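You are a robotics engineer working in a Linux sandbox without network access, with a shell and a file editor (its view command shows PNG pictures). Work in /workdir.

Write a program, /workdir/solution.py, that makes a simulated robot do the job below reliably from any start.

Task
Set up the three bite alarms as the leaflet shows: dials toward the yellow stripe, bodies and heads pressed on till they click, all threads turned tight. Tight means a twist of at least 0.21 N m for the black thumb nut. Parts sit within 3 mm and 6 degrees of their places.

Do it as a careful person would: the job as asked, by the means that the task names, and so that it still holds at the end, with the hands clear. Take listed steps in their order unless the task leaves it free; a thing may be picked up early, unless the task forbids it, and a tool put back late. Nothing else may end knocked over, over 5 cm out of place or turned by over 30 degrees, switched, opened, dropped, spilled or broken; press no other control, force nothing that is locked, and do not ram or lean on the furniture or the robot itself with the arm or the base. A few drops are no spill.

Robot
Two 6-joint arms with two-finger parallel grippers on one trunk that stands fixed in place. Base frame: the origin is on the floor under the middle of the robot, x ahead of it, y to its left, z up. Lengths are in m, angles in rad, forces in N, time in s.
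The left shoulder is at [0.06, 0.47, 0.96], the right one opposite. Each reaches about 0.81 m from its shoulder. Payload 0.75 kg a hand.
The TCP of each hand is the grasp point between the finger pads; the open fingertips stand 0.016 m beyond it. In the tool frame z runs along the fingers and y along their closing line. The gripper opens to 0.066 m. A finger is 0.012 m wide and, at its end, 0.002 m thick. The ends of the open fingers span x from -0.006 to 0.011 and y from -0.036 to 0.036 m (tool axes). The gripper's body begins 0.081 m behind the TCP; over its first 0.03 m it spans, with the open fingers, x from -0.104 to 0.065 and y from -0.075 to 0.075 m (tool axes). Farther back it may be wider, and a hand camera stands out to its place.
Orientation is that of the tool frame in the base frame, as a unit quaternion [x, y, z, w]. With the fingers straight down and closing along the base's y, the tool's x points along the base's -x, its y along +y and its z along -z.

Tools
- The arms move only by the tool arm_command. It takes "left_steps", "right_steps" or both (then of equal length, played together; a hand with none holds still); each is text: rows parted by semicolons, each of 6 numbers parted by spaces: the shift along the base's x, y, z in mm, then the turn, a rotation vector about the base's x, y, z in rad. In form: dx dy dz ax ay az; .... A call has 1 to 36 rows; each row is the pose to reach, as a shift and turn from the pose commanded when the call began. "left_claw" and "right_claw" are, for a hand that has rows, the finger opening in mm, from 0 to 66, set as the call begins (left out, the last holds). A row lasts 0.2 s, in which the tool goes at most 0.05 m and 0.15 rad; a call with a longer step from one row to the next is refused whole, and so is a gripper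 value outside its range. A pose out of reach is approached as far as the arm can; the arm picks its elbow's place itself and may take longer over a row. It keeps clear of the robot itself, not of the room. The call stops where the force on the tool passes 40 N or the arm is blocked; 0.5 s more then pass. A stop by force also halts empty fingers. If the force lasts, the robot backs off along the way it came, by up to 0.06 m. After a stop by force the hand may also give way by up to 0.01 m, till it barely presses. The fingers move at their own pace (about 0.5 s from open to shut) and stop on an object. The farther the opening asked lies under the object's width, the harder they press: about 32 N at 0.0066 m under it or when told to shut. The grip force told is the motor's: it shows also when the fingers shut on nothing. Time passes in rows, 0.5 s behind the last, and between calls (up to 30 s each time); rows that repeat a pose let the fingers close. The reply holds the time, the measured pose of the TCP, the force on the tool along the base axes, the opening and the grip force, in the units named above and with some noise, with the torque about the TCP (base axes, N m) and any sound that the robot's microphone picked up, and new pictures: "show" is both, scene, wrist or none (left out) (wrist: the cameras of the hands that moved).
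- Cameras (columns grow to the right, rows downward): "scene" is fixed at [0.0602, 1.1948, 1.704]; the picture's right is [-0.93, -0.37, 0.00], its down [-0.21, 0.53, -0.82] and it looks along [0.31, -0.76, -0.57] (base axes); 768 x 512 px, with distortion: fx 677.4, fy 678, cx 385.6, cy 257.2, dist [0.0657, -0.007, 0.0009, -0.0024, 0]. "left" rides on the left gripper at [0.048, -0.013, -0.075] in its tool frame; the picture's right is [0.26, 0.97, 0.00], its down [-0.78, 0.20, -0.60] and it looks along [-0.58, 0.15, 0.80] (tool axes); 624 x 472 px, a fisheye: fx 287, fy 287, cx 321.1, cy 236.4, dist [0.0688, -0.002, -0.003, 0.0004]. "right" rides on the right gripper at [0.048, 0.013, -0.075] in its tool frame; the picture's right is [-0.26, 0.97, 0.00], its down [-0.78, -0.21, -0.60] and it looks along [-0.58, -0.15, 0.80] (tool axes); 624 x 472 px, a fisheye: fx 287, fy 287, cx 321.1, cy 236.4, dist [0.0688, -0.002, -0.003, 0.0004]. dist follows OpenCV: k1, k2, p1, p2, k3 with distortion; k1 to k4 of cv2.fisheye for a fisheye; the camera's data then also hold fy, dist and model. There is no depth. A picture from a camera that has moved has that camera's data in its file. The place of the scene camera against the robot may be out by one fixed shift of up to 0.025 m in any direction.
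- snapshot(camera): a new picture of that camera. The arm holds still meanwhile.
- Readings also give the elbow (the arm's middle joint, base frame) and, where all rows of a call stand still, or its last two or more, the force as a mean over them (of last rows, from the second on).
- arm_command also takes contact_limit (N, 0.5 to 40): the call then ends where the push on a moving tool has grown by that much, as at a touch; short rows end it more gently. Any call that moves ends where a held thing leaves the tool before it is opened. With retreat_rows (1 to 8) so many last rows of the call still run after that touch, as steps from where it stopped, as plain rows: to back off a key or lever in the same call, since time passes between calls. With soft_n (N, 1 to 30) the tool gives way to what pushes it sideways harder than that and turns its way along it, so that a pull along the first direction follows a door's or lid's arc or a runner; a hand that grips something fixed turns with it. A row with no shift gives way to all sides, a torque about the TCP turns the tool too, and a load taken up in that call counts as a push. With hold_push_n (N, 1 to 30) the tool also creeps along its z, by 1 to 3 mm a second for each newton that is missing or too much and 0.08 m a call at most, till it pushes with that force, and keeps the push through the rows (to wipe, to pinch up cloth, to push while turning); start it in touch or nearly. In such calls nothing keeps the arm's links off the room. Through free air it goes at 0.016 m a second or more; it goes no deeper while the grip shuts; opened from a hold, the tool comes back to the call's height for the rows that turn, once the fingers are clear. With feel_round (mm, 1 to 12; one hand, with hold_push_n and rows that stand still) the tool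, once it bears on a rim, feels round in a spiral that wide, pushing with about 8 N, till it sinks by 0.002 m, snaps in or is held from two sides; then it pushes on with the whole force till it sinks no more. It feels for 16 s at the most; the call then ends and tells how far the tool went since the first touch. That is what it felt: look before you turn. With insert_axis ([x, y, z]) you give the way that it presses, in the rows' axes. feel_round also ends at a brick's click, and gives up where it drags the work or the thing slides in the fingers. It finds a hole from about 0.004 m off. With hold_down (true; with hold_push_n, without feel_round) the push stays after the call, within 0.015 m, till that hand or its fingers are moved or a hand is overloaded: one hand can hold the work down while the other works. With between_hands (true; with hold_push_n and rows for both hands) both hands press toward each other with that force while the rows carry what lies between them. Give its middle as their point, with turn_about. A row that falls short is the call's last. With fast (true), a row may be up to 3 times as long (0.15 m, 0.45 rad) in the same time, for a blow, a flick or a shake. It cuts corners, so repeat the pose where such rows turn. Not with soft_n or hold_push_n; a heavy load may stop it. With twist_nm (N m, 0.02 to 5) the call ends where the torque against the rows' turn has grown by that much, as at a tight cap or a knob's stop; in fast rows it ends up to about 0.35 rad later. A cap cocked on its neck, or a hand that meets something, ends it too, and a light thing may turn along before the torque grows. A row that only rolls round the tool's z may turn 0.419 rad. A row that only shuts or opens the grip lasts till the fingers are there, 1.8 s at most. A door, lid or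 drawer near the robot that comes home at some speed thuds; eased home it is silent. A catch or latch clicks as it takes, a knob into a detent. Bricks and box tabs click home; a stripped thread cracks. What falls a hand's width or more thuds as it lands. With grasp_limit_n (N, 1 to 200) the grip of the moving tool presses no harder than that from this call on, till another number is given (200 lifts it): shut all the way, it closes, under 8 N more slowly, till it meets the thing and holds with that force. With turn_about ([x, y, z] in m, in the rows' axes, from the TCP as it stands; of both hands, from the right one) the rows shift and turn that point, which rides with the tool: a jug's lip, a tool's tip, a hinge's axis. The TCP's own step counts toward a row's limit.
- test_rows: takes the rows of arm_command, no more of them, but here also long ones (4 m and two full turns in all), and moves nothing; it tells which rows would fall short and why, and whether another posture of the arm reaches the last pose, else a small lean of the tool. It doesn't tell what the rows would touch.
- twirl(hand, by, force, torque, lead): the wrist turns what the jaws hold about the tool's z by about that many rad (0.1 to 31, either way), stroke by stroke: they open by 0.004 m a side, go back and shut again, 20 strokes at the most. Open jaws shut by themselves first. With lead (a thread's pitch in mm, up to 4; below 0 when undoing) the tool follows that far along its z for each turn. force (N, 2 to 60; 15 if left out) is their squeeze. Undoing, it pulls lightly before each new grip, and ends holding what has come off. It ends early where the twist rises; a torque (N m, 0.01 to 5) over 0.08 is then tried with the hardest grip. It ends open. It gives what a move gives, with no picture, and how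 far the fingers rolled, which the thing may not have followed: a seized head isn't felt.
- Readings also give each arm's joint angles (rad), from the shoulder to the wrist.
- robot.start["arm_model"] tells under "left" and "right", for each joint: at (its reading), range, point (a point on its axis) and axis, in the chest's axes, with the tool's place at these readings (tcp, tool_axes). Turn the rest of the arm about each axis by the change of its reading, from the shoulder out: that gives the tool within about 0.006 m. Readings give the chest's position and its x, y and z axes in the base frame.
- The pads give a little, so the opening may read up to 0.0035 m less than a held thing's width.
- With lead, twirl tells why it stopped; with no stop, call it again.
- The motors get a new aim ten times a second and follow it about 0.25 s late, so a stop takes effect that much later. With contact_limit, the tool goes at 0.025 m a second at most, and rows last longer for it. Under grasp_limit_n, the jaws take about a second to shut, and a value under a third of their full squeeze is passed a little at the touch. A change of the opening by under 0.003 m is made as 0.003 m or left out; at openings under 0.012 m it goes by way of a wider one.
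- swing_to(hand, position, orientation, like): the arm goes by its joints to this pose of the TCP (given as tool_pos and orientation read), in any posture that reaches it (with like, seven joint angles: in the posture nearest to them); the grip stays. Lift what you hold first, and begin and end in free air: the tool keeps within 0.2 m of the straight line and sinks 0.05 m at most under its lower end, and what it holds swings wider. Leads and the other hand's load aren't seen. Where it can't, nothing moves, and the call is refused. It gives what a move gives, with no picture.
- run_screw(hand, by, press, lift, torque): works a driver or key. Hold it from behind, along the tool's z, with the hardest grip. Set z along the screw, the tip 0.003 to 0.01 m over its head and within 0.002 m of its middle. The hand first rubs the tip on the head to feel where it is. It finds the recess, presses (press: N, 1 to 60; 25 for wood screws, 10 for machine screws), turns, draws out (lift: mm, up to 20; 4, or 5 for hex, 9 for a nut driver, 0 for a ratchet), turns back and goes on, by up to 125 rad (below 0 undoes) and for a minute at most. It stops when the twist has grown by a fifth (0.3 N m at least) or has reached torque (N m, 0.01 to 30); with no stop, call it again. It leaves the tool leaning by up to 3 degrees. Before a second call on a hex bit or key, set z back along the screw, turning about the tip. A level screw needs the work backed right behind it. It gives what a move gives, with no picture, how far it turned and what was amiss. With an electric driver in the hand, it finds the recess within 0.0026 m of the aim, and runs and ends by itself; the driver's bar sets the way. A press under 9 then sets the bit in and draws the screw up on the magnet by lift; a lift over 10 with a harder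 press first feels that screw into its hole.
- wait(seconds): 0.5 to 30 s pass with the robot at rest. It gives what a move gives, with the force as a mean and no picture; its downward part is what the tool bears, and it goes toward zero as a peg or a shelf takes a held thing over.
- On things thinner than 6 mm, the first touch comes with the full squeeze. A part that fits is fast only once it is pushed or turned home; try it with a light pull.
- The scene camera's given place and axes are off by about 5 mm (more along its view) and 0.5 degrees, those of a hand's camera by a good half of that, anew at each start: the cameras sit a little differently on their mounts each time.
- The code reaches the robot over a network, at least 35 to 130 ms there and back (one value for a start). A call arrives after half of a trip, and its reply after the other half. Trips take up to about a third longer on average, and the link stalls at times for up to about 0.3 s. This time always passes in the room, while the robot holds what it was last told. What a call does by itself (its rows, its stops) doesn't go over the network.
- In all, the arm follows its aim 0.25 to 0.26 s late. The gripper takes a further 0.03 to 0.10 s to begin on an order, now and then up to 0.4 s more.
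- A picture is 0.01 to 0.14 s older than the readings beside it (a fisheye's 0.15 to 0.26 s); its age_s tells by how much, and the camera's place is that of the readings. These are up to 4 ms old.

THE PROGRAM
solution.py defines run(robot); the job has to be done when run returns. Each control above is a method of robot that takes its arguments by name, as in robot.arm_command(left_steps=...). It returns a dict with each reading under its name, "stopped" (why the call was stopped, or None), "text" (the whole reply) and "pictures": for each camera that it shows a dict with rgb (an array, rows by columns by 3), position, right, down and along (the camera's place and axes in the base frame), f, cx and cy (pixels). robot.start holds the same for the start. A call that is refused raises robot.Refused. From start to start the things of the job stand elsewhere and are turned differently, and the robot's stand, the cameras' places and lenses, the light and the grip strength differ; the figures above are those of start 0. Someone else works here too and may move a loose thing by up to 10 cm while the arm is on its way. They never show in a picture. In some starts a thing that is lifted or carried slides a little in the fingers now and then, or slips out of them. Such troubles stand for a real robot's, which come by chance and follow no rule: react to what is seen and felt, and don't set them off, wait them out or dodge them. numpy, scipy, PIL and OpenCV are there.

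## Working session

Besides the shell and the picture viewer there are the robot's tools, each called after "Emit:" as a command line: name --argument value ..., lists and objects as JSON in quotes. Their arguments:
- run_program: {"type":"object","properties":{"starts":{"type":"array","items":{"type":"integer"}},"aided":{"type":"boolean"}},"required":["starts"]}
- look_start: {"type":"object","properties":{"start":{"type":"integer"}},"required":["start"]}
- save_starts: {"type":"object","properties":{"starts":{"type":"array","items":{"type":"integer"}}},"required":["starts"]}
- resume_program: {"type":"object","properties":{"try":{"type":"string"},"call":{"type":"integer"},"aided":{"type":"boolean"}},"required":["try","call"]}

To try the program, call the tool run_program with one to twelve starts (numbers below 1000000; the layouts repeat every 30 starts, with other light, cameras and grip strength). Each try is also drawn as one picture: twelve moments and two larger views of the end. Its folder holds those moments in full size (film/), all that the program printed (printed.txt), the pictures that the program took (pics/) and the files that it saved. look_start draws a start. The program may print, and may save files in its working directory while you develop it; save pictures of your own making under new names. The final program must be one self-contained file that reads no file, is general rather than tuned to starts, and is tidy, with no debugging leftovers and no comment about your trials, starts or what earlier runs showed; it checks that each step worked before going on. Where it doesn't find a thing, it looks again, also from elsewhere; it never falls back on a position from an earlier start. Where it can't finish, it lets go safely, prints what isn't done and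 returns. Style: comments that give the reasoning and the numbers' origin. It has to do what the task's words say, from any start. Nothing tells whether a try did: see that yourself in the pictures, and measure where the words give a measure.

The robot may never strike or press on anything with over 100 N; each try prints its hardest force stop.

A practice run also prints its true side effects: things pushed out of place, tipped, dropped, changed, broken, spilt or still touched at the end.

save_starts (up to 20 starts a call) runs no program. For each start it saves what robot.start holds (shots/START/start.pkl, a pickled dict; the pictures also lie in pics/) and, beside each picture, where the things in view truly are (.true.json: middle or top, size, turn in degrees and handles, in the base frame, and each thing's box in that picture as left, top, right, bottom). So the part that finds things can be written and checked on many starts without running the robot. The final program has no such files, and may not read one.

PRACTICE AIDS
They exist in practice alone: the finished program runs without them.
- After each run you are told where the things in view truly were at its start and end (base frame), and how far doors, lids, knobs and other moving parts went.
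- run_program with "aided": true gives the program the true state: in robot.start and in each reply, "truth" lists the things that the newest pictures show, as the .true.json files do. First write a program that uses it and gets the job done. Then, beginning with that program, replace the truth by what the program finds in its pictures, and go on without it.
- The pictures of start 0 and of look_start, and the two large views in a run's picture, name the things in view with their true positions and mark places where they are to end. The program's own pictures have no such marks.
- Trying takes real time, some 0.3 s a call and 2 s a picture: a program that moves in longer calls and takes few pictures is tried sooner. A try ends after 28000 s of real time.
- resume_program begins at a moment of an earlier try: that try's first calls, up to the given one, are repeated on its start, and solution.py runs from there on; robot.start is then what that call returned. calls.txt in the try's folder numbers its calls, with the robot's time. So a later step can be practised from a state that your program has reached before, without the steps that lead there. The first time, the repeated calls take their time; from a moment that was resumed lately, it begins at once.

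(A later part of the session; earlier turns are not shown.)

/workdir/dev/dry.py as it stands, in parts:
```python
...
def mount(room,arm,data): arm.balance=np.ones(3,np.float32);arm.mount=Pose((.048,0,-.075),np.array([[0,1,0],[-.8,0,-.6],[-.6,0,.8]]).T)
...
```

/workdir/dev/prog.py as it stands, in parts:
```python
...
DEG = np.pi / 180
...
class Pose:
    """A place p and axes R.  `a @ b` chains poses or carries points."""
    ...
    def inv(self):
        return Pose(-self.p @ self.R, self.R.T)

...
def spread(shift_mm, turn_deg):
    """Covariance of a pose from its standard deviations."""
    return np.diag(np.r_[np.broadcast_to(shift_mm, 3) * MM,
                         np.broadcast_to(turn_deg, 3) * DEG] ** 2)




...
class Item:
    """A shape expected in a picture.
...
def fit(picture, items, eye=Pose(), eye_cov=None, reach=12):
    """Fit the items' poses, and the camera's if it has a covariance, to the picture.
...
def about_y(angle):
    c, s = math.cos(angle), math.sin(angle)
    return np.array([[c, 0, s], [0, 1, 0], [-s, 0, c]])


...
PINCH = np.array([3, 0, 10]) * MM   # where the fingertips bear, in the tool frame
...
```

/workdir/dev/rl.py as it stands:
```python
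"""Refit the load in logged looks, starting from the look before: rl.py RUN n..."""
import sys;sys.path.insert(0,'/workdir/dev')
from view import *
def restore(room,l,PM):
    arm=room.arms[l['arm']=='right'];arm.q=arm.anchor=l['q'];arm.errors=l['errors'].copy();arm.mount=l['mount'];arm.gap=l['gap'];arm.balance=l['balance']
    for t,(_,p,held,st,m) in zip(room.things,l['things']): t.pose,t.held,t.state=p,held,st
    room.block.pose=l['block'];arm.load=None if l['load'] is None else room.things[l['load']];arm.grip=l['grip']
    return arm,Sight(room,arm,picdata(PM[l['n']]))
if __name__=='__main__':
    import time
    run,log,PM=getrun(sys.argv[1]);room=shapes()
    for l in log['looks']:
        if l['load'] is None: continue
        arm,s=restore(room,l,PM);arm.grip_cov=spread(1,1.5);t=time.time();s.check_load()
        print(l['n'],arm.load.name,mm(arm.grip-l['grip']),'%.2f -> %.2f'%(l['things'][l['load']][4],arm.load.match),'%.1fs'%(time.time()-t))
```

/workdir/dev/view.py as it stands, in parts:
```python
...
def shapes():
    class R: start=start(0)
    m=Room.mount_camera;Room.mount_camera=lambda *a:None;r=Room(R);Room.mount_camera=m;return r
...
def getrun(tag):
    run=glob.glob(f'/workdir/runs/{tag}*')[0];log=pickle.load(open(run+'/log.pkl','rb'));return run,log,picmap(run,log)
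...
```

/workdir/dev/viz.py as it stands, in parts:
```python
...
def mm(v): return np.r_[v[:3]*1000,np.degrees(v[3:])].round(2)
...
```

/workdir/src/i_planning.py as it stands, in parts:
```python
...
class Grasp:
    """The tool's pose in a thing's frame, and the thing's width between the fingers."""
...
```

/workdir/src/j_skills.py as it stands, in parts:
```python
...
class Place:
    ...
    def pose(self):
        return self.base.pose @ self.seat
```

View /tmp/a.png

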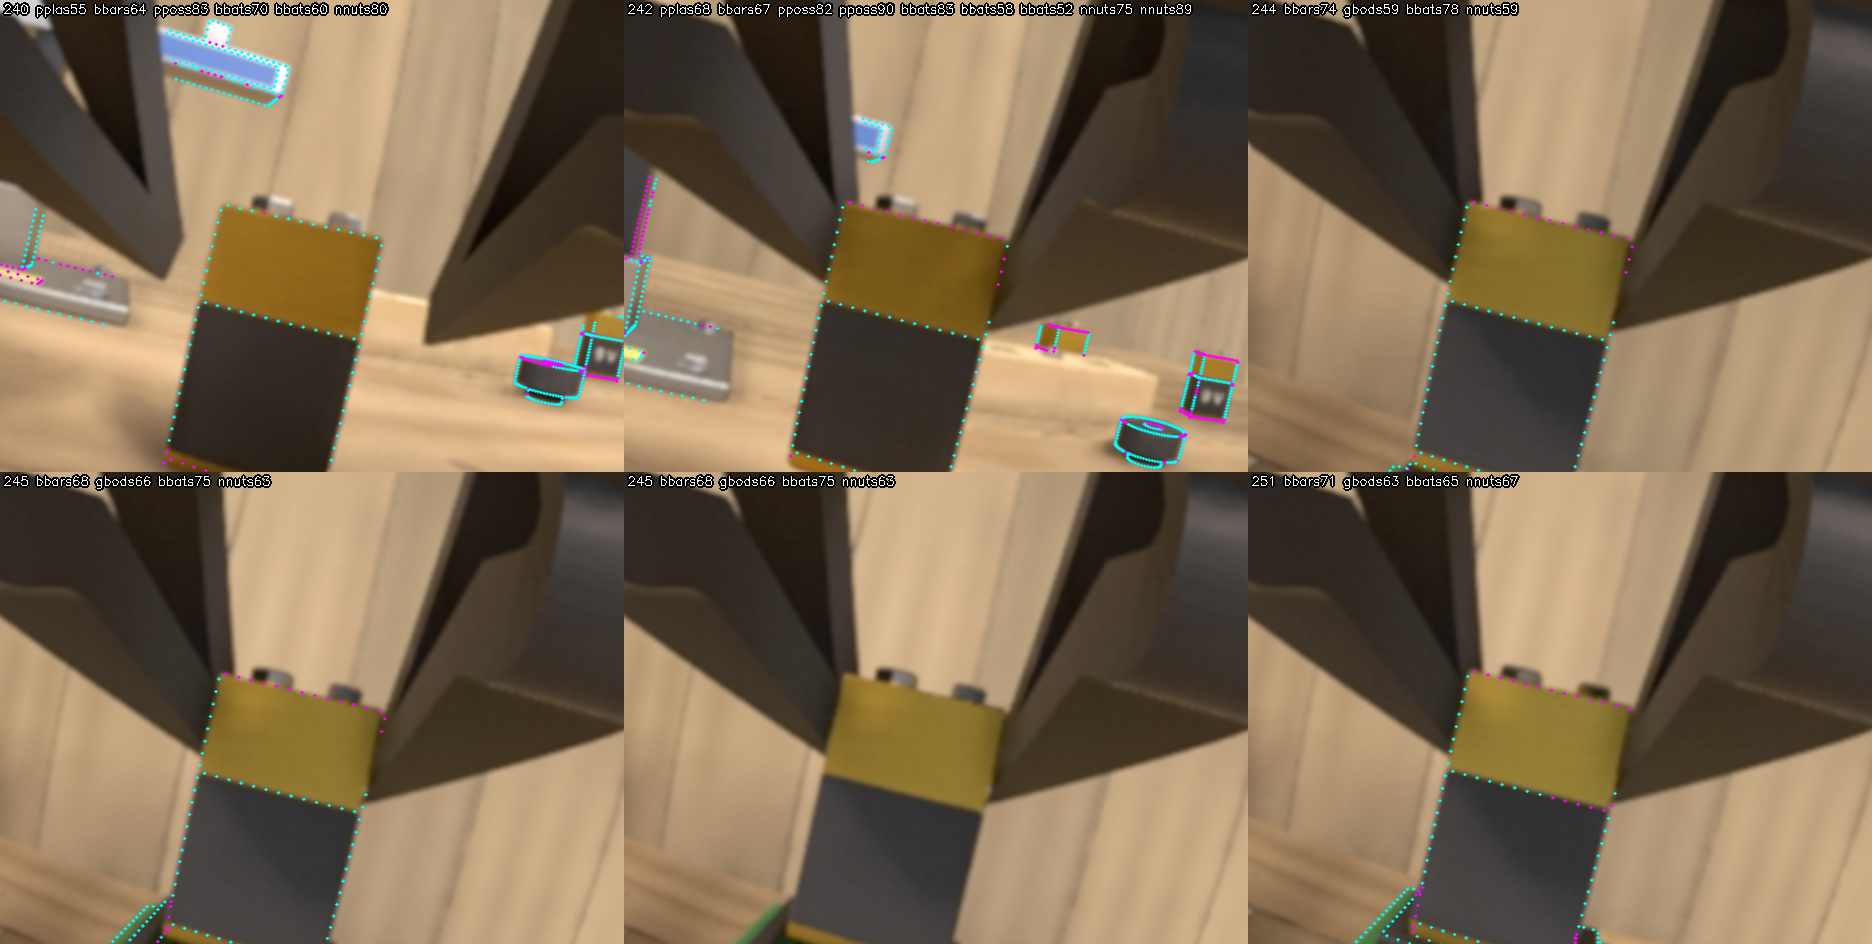

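```bash
cd /workdir && cat > /tmp/z.py <<'E'
import sys;sys.path.insert(0,'/workdir/dev')
from rl import *
run,log,PM=getrun('016');room=shapes();G=Grasp(38,26.2,0,60)
for l in log['looks']:
    if not 238<=l['n']<=245: continue
    i=[k for k,t in enumerate(l['things']) if t[0]=='battery']
    i=l['load'] or min(i,key=lambda k:abs(l['things'][k][1].p[0]-.43))
    g=l['grip'] if l['load'] else l['tool'].inv@l['things'][i][1]
    print(l['n'],l['load'],mm(g-G.pose.inv),l['gap'])
    if l['n'] in (240,242,244):
        arm,s=restore(room,l,PM)
        for sw in (-8,0,8):
            it=Item(room.batteries[0].shape,arm.mount.inv@Pose(PINCH,about_y(sw*DEG))@Pose(-PINCH)@G.pose.inv,spread(5,10),True);fit(s.picture,[it]+s.hand,s.eye,reach=16)
            print('    ',sw,mm(arm.mount@it.pose-G.pose.inv),'%.2f'%it.match,mm(np.sqrt(np.diag(it.cov))))
E
python /tmp/z.py; python dev/view.py 016 242:290,170 242:r290,170 242:r300,260 244:300,60 245:r300,70 251:r300,70
```

```text
239 None [-0.54 -0.09 47.73 -0.5  -0.11  0.02] 0.066
240 None [-0.33 -0.03 -0.96 -0.2  -0.04 -0.23] 0.048
     -8 [-2.82  0.67  1.09 -2.2  -6.17 -0.57] 0.85 [0.26 0.17 0.32 0.71 1.47 0.26]
     0 [-2.8   0.67  1.08 -2.21 -6.04 -0.59] 0.85 [0.26 0.17 0.32 0.71 1.47 0.26]
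     8 [-2.76  0.71  1.07 -2.45 -5.92 -0.73] 0.86 [0.26 0.18 0.34 0.73 1.49 0.26]
242 10 [-2.68  0.72  0.56 -2.19 -6.25 -0.34] 0.0255
     -8 [-2.84  0.84  0.6  -2.73 -6.91 -0.45] 0.84 [0.25 0.19 0.32 0.78 1.4  0.27]
     0 [-2.82  0.83  0.62 -2.68 -6.79 -0.45] 0.84 [0.25 0.19 0.32 0.78 1.41 0.27]
     8 [-2.79  0.82  0.59 -2.67 -6.69 -0.49] 0.83 [0.25 0.19 0.33 0.79 1.43 0.27]
243 10 [-2.73  0.79  0.51 -2.57 -6.57 -0.41] 0.0255
244 10 [-2.75  0.8   0.49 -2.67 -6.69 -0.43] 0.0255
     -8 [-2.79  0.85  0.53 -2.88 -6.89 -0.51] 0.77 [0.26 0.19 0.33 0.82 1.46 0.28]
     0 [-2.74  0.78  0.52 -2.61 -6.66 -0.47] 0.76 [0.26 0.2  0.33 0.84 1.47 0.29]
     8 [-2.73  0.79  0.52 -2.67 -6.61 -0.52] 0.76 [0.26 0.2  0.34 0.84 1.46 0.29]
245 10 [-2.84  0.81  0.49 -2.79 -7.01 -0.44] 0.0255
```

View /tmp/a.png

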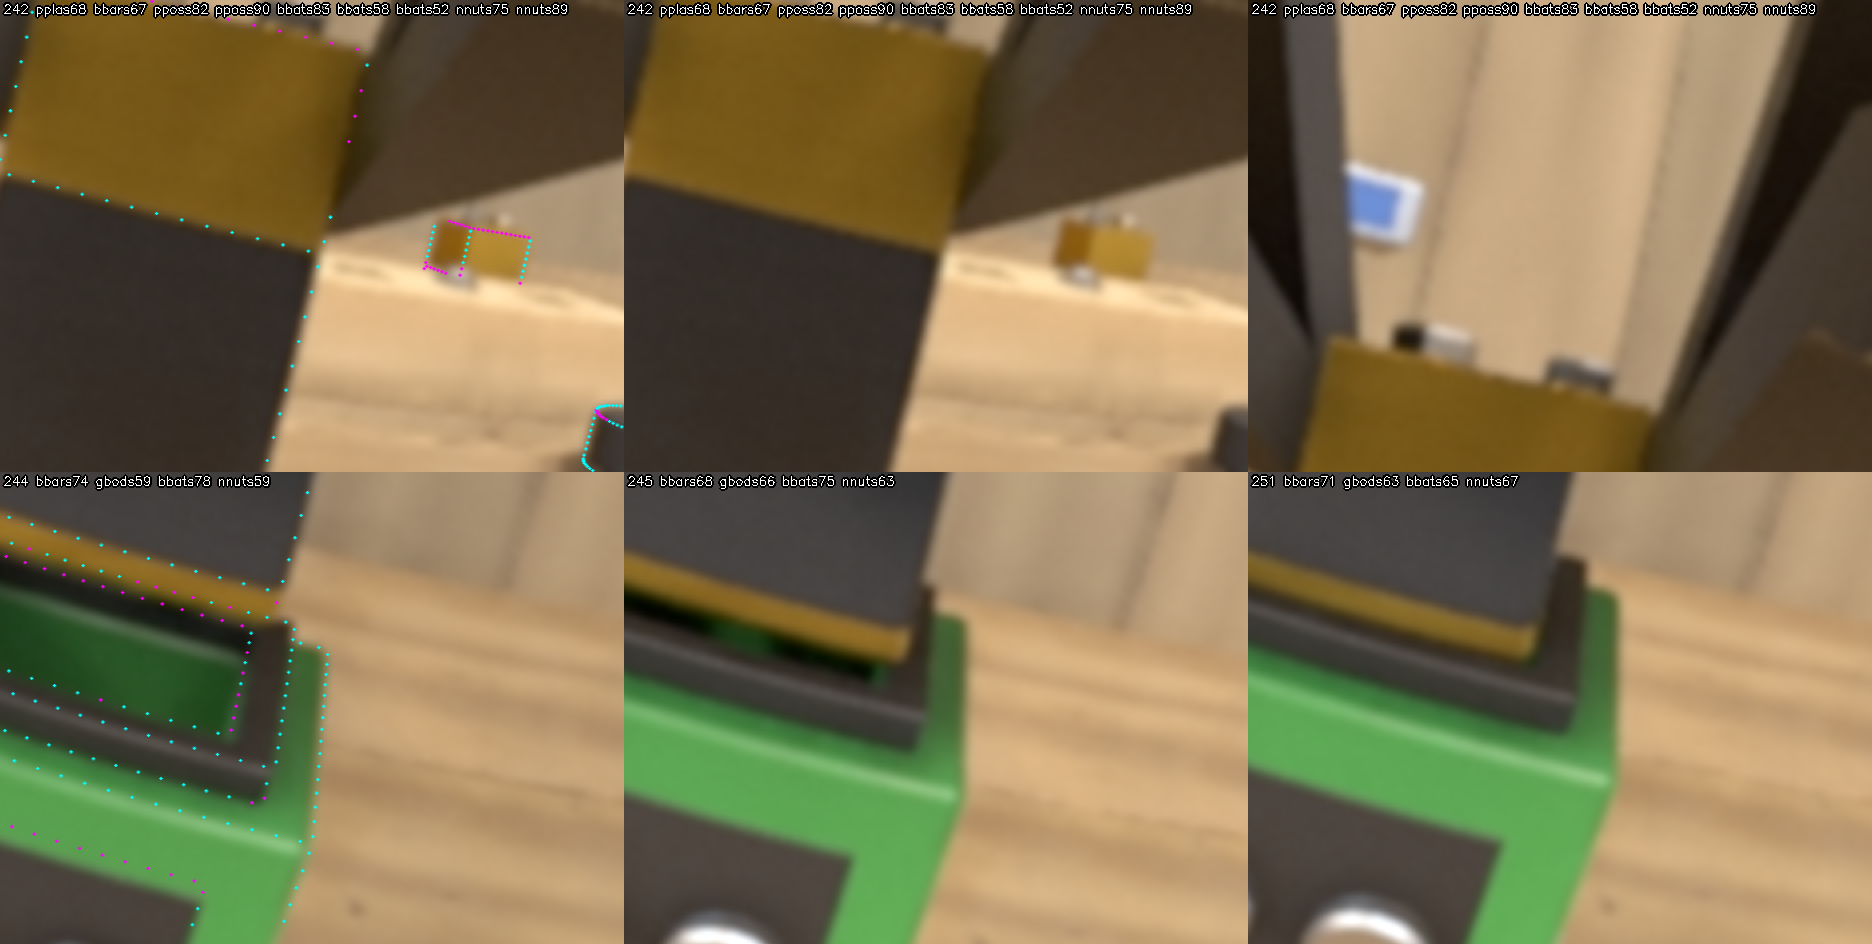

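```bash
cd /workdir; wc -l src/*.py dev/*.py
```

```text
    80 src/a_base.py
   115 src/b_shape.py
   150 src/c_things.py
   222 src/d_vision.py
    56 src/e_linkage.py
   186 src/f_arm.py
   314 src/g_room.py
    70 src/h_looking.py
   160 src/i_planning.py
   152 src/j_skills.py
     4 dev/build.py
    37 dev/camlib.py
    24 dev/data.py
    41 dev/dry.py
    27 dev/ex1.py
    56 dev/ex2.py
    20 dev/ex3.py
    21 dev/ex4.py
    43 dev/ex5.py
    29 dev/exlib.py
    20 dev/fakesim.py
    77 dev/fitparts.py
    74 dev/harness.py
    42 dev/kin0.py
    34 dev/lag.py
     3 dev/ld.py
    11 dev/mont.py
  1523 dev/prog.py
    18 dev/replay.py
    15 dev/rl.py
    29 dev/rs.py
    18 dev/t_survey.py
    28 dev/view.py
    60 dev/viz.py
    37 dev/x1.py
    26 dev/x2.py
    33 dev/x3.py
    30 dev/x4.py
    28 dev/x5.py
    20 dev/xl.py
    11 dev/zoom.py
  3944 total
```

```bash
cd /workdir; cat src/a_base.py src/b_shape.py src/c_things.py
```

```text
import functools
import itertools
import math

import cv2
import numpy as np
from scipy.spatial import ConvexHull
from scipy.spatial.transform import Rotation

MM = 1e-3
DEG = np.pi / 180
EX, EY, EZ = np.eye(3)


# ---------------------------------------------------------------------------
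# Poses
# ---------------------------------------------------------------------------

def turn(vector):
    """Rotation matrix of a rotation vector."""
    return cv2.Rodrigues(np.asarray(vector, float))[0]


def turn_of(matrix):
    """Rotation vector of a rotation matrix."""
    return Rotation.from_matrix(matrix).as_rotvec()


def unit(v):
    return v / (np.linalg.norm(v, axis=-1, keepdims=True) + 1e-12)


def wrap(angle, period=2 * np.pi):
    return (angle + period / 2) % period - period / 2


class Pose:
    """A place p and axes R.  `a @ b` chains poses or carries points."""

    def __init__(self, p=(0, 0, 0), R=np.eye(3)):
        self.p, self.R = np.array(p, float), R

    def __matmul__(self, other):
        if isinstance(other, Pose):
            return Pose(self.p + self.R @ other.p, self.R @ other.R)
        return np.asarray(other) @ self.R.T + self.p

    def __sub__(self, other):
        """Shift and turn (6 numbers) that lead from `other` to this pose."""
        return np.r_[self.p - other.p, turn_of(self.R @ other.R.T)]

    def __add__(self, step):
        """This pose after a shift (3 numbers) or a shift and turn (6)."""
        step = np.asarray(step, float)
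        R = turn(step[3:]) @ self.R if len(step) == 6 else self.R
        return Pose(self.p + step[:3], R)

    @property
    def inv(self):
        return Pose(-self.p @ self.R, self.R.T)

    @property
    def yaw(self):
        return np.arctan2(self.R[1, 0] - self.R[0, 1], self.R[0, 0] + self.R[1, 1])

    @property
    def lean(self):
        return np.arccos(np.clip(self.R[2, 2], -1, 1))


def upright(x, y, z, yaw=0.0):
    return Pose((x, y, z), turn(yaw * EZ))


def spread(shift_mm, turn_deg):
    """Covariance of a pose from its standard deviations."""
    return np.diag(np.r_[np.broadcast_to(shift_mm, 3) * MM,
                         np.broadcast_to(turn_deg, 3) * DEG] ** 2)


# ---------------------------------------------------------------------------
# Shapes: the edges that a camera can see and the solids that hide them
# ---------------------------------------------------------------------------

PAINTS = ('any', 'plain', 'dull', 'black', 'red', 'green', 'blue', 'yellow', 'orange')


def cuboid(x, y, z):
    return np.array(list(itertools.product(x, y, z)), float)


def both(half):
    return -half, half


def disc(radius, heights, centre=(0, 0), sides=24):
    a = np.arange(sides) * 2 * np.pi / sides
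    return np.array([(centre[0] + radius * np.cos(t), centre[1] + radius * np.sin(t), z)
                     for z in heights for t in a])


class Shape:
    """A rigid thing, built in mm about the middle of its foot.

    Each edge is kept as sample points with the two faces that meet there:
    their normals, their paints, and a direction that leads into the first.
    """

    def __init__(self, spacing=2.0, merit=0.45):
        self.spacing = spacing   # mm between samples
        self.merit = merit       # least product of paint score and edge match for a first find
        self.samples, self.solids, self.corners, self.blobs = [], [], [], []

    def edge(self, a, b, normals, into, paints, outline_only=False, weight=1.0):
        a, b = np.array(a, float), np.array(b, float)
        length = np.linalg.norm(b - a)
        count = max(1, round(length / self.spacing))
        for s in (np.arange(count) + 0.5) / count:
            self.samples.append(np.r_[
                (a + s * (b - a)) * MM, (b - a) / count * MM, normals[0], normals[1], into,
                PAINTS.index(paints[0]), PAINTS.index(paints[1]), outline_only, weight])

    def solid(self, corners, paint=None, keep=lambda middle: True, weight=1.0, swell=-0.3):
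        """A convex solid; with a paint, also those of its edges that `keep` accepts."""
        hull = ConvexHull(corners)
        planes = np.unique(hull.equations.round(5), axis=0)
        self.solids.append(np.c_[planes[:, :3], (planes[:, 3] - swell) * MM])
        self.corners.append(corners[hull.vertices] * MM)
        if paint is None:
            return
        for i, facet in enumerate(hull.simplices):
            for k, j in enumerate(hull.neighbors[i]):
                n1, n2 = hull.equations[i, :3], hull.equations[j, :3]
                a, b = corners[np.delete(facet, k)]
                if j > i and n1 @ n2 < 0.9999 and keep((a + b) / 2):
                    into = unit(n1 * (n1 @ n2) - n2)
                    # A bend under 25 degrees is part of a round face.
                    self.edge(a, b, (n1, n2), into, (paint, paint), n1 @ n2 > 0.9, weight)

    def patch(self, corners, normal, paint, ground, sides=None, weight=1.0):
        """The border of a flat patch of one paint on a face of another."""
        corners = np.array(corners, float)
        for i in sides or range(len(corners)):
            a, b = corners[i], corners[(i + 1) % len(corners)]
            into = unit(np.cross(normal, b - a))
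            into *= np.sign(into @ (corners.mean(0) - a))
            self.edge(a, b, (normal, normal), into, (paint, ground), weight=weight)

    def blob(self, corners, *paints):
        """From afar these corners enclose these paints, and the first paint ends there."""
        self.blobs.append((tuple(map(PAINTS.index, paints)), np.array(corners) * MM))

    def done(self):
        table = np.array(self.samples).reshape(-1, 19)
        self.points, self.along, self.first, self.second, self.into = np.split(table[:, :15], 5, 1)
        self.paints = table[:, 15:17].astype(int)
        self.outline_only, self.weight = table[:, 17] > 0, table[:, 18]
        corners = np.vstack(self.corners + [self.points])
        self.low, self.high = corners.min(0), corners.max(0)
        self.middle = (self.low + self.high) / 2
        self.radius = np.linalg.norm(self.high - self.middle)
        # Corners and edge points, about one every 5 mm, to test for touching.
        self.cloud = corners[np.unique((corners / 0.005).round(), axis=0, return_index=True)[1]]
        return self

    def distance(self, points):
        """The least distance of the points from the solids (a little less near corners)."""
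        return min((points @ planes[:, :3].T + planes[:, 3]).max(1).min() for planes in self.solids)

    def hides(self, eye, points):
        """Which of the points lie behind a solid (all in the shape's frame)."""
        hidden = np.zeros(len(points), bool)
        ways, to_middle = unit(points - eye), self.middle - eye
        if (np.linalg.norm(np.cross(ways, to_middle), axis=1) > self.radius).all():
            return hidden
        for planes in self.solids:
            start = planes[:, :3] @ eye + planes[:, 3]
            slope = (points - eye) @ planes[:, :3].T + 1e-12
            cross = -start / slope
            enter = np.where(slope < 0, cross, 0).max(1)
            leave = np.where(slope > 0, cross, 1).min(1)
            hidden |= enter < leave
        return hidden


def level(x, y, z):
    """Corners of a level rectangle, in order."""
    return [(x[0], y[0], z), (x[1], y[0], z), (x[1], y[1], z), (x[0], y[1], z)]


def facing(x, y, z):
    """Corners of an upright rectangle across y, in order: foot, side, top, side."""
    return [(x, y[0], z[0]), (x, y[1], z[0]), (x, y[1], z[1]), (x, y[0], z[1])]


# ---------------------------------------------------------------------------
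# The hand and the parts.  All sizes are in mm and were measured in close-up
# pictures.  A part's x is its thin side; dials and stripe lie toward -x.
# ---------------------------------------------------------------------------

POSTS_Y = (70, -70)                                   # sockets, and holes in the bar
PEGS_Y = {'red': 140, 'green': 0, 'blue': -140}       # pegs on the bar

# One finger as three convex pieces in the tool frame, y counted from its pad.
FINGER = (
    ((8.3, 0, 16.5), (-1.8, 0, 16.5), (8.3, 1.5, 16.5), (-1.8, 1.5, 16.5),
     (-28.5, 7.3, -58), (18, 6, -40), (19.8, 27.4, -42), (-20, 28, -58)),
    ((21, 6.3, -42), (25, 7, -48), (23, 7.6, -56), (18, 8, -62), (-28.5, 7.3, -58),
     (-20, 28, -58), (21, 31, -42), (25, 31, -48), (23, 31, -56), (18, 31, -62)),
    cuboid((-23, 18.5), (7.8, 31), (-85, -58)))


def on_finger(corners, side, gap):
    return (np.array(corners, float) + (0, gap / 2 / MM, 0)) * (1, side, 1)


def finger_outline(gap):
    """The fingers' edges that their own camera sees against the room."""
    shape = Shape()
    for side in (-1, 1):
        front, back, heel, outer, knuckle = on_finger(
            ((8.3, 0, 16.5), (-1.8, 0, 16.5), (-27.2, 7, -55), (8.3, 1.5, 16.5), (19.8, 27.4, -42)),
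            side, gap)
        inside = (front + back + heel + knuckle) / 4
        for a, b, part, weight in ((front, back, (0.15, 0.85), 3), (back, heel, (0.04, 0.9), 1),
                                   (outer, knuckle, (0.05, 0.6), 1)):
            normal = unit(np.array([48, 0, -75]) - a)
            shape.edge(a + part[0] * (b - a), a + part[1] * (b - a), (normal, -normal),
                       unit(inside - (a + b) / 2), ('black', 'black'), weight=weight)
    return shape.done()


@functools.lru_cache(None)
def fingers(gap_mm):
    """The fingers as solids, a little too large, so that no edge of theirs is taken for a part's."""
    shape = Shape()
    for side, corners in itertools.product((-1, 1), FINGER):
        shape.solid(on_finger(corners, side, gap_mm * MM), swell=0.8)
    return shape.done()


@functools.lru_cache(None)
def hand(gap_mm):
    """All that rides with the tool: fingers, camera, the gripper's body as given, and the wrist."""
    shape = Shape()
    for side, corners in itertools.product((-1, 1), FINGER):
        shape.solid(on_finger(corners, side, gap_mm * MM), swell=0)
    shape.solid(cuboid((30, 66), both(33), (-81, -68)), swell=0)
    shape.solid(cuboid((-104, 65), both(75), (-111, -81)), swell=0)
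    shape.solid(cuboid((-104, 50), both(50), (-230, -111)), swell=0)
    return shape.done()


def plate_shape():
    shape = Shape(4.0)
    shape.solid(cuboid(both(49.7), both(123.5), (0, 8)), 'plain',
                lambda m: m[2] < 0.1 or (m[0] > 49 and m[2] > 7.9), weight=0.4)
    stripe = level((-45.7, -30.9), both(95.2), 8)
    shape.patch(stripe, EZ, 'yellow', 'plain')
    shape.spacing = 2.5
    for y in POSTS_Y:
        shape.solid(cuboid(both(13.8), (y - 13.8, y + 13.8), (8, 39.6)), 'plain')
        shape.patch(level(both(8.2), (y - 8.2, y + 8.2), 39.6), EZ, 'black', 'plain', weight=0.4)
    shape.blob(stripe, 'yellow')
    return shape.done()


def post_shape():
    shape = Shape()
    # The lowest 24 mm count less, as the block hides them at first.
    shape.solid(cuboid(both(7.9), both(7.9), (0, 24)), 'dull', lambda m: m[2] < 23.9, weight=0.35)
    shape.solid(cuboid(both(7.9), both(7.9), (24, 100)), 'dull', lambda m: m[2] > 24.1)
    shape.solid(disc(3.9, (100, 127), sides=16), 'any', lambda m: m[2] > 101, weight=0.5)
    shape.blob(cuboid(both(8), both(8), (24, 100)), 'black')
    return shape.done()


def block_shape():
    """The wooden stand that the posts come in."""
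    shape = Shape(4.0)
    shape.solid(cuboid(both(25), both(60), (0, 30)), 'any')
    return shape.done()


def bar_shape():
    shape = Shape(3.0)
    shape.solid(cuboid(both(13), both(174.5), (0, 13.8)), 'plain', weight=0.5)
    for colour, y in PEGS_Y.items():
        for side in (-1, 1):
            shape.patch(level(both(10), (y + side * 13, y + side * 29.1), 13.8), EZ, colour, 'plain')
            shape.patch(facing(side * 13, (y - 30, y + 30), (1.5, 12.1)), side * EX, colour, 'plain')
        shape.solid(cuboid(both(5.25), (y - 5.25, y + 5.25), (13.8, 27)), 'plain', weight=0.4)
    for y in POSTS_Y:
        shape.patch(disc(4.9, [13.8], (0, y), 10), EZ, 'black', 'plain')
    for colour, side in itertools.product(('green', 'red', 'blue'), (-1, 1)):
        shape.blob(level(both(10), PEGS_Y[colour] + side * np.array([13, 29]), 13.8), colour)
    return shape.done()


def nut_shape():
    shape = Shape(1.5, merit=0.58)   # any dark spot looks a little like a nut
    knob = disc(15, (5, 17))
    shape.solid(knob, 'dull')
    shape.solid(disc(8, (0, 5), sides=16), 'black', lambda m: m[2] < 4.9, weight=0.3)
    shape.patch(disc(4.4, [17], sides=10), EZ, 'dull', 'dull', weight=0.3)
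    shape.blob(knob, 'dull')
    return shape.done()


def body_shape(colour):
    shape = Shape()
    case = cuboid(both(16), both(22), (0, 62))
    shape.solid(case, colour)
    shape.solid(cuboid(both(12.5), both(17.6), (62, 66)), 'plain', lambda m: m[2] > 65.9, weight=0.4)
    shape.patch(level(both(12.5), both(17.6), 62), EZ, 'plain', colour, weight=0.4)
    shape.patch(level(both(9.5), both(13.4), 66), EZ, 'any', 'plain', weight=0.3)
    shape.patch(facing(-16, both(14.8), (7, 55)), -EX, 'plain', colour)
    shape.solid(cuboid((-19, -17), both(12), (37, 46)))   # the two dials
    shape.blob(case, colour, 'black')
    return shape.done()


def battery_shape():
    shape = Shape(merit=0.37)   # its orange stands out little from the wood
    shape.solid(cuboid(both(8.75), both(13.1), (29, 45)), 'orange', lambda m: m[2] > 29.1)
    shape.solid(cuboid(both(8.75), both(13.1), (0, 29)), 'black', lambda m: 0.1 < m[2] < 28.9)
    for side in (-1, 1):
        shape.patch(facing(side * 8.75, both(13.1), (2, 29)), side * EX, 'black', 'orange', (0, 2))
        for z, down in ((29, -EZ), (2, EZ)):
            shape.edge((-8.75, side * 13.1, z), (8.75, side * 13.1, z), (side * EY,) * 2, down,
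                       ('black', 'orange'))
    shape.solid(cuboid(both(4), both(11), (45, 48)))
    shape.blob(cuboid(both(8.75), both(13.1), (29, 45)), 'orange')
    return shape.done()


def head_shape(colour):
    shape = Shape(merit=0.52)
    shape.solid(cuboid(both(16), both(22), (0, 32)), colour)
    for side in (-1, 1):
        shape.solid(np.r_[cuboid(both(8), (side * 5.3, side * 22), [32]),
                          cuboid(both(8), (side * 17, side * 22), [60])], colour, lambda m: m[2] > 32.1)
    shape.blob(np.vstack(shape.corners) / MM, colour)
    shape.solid(cuboid(both(6), both(7), (32, 45)))
    return shape.done()
```

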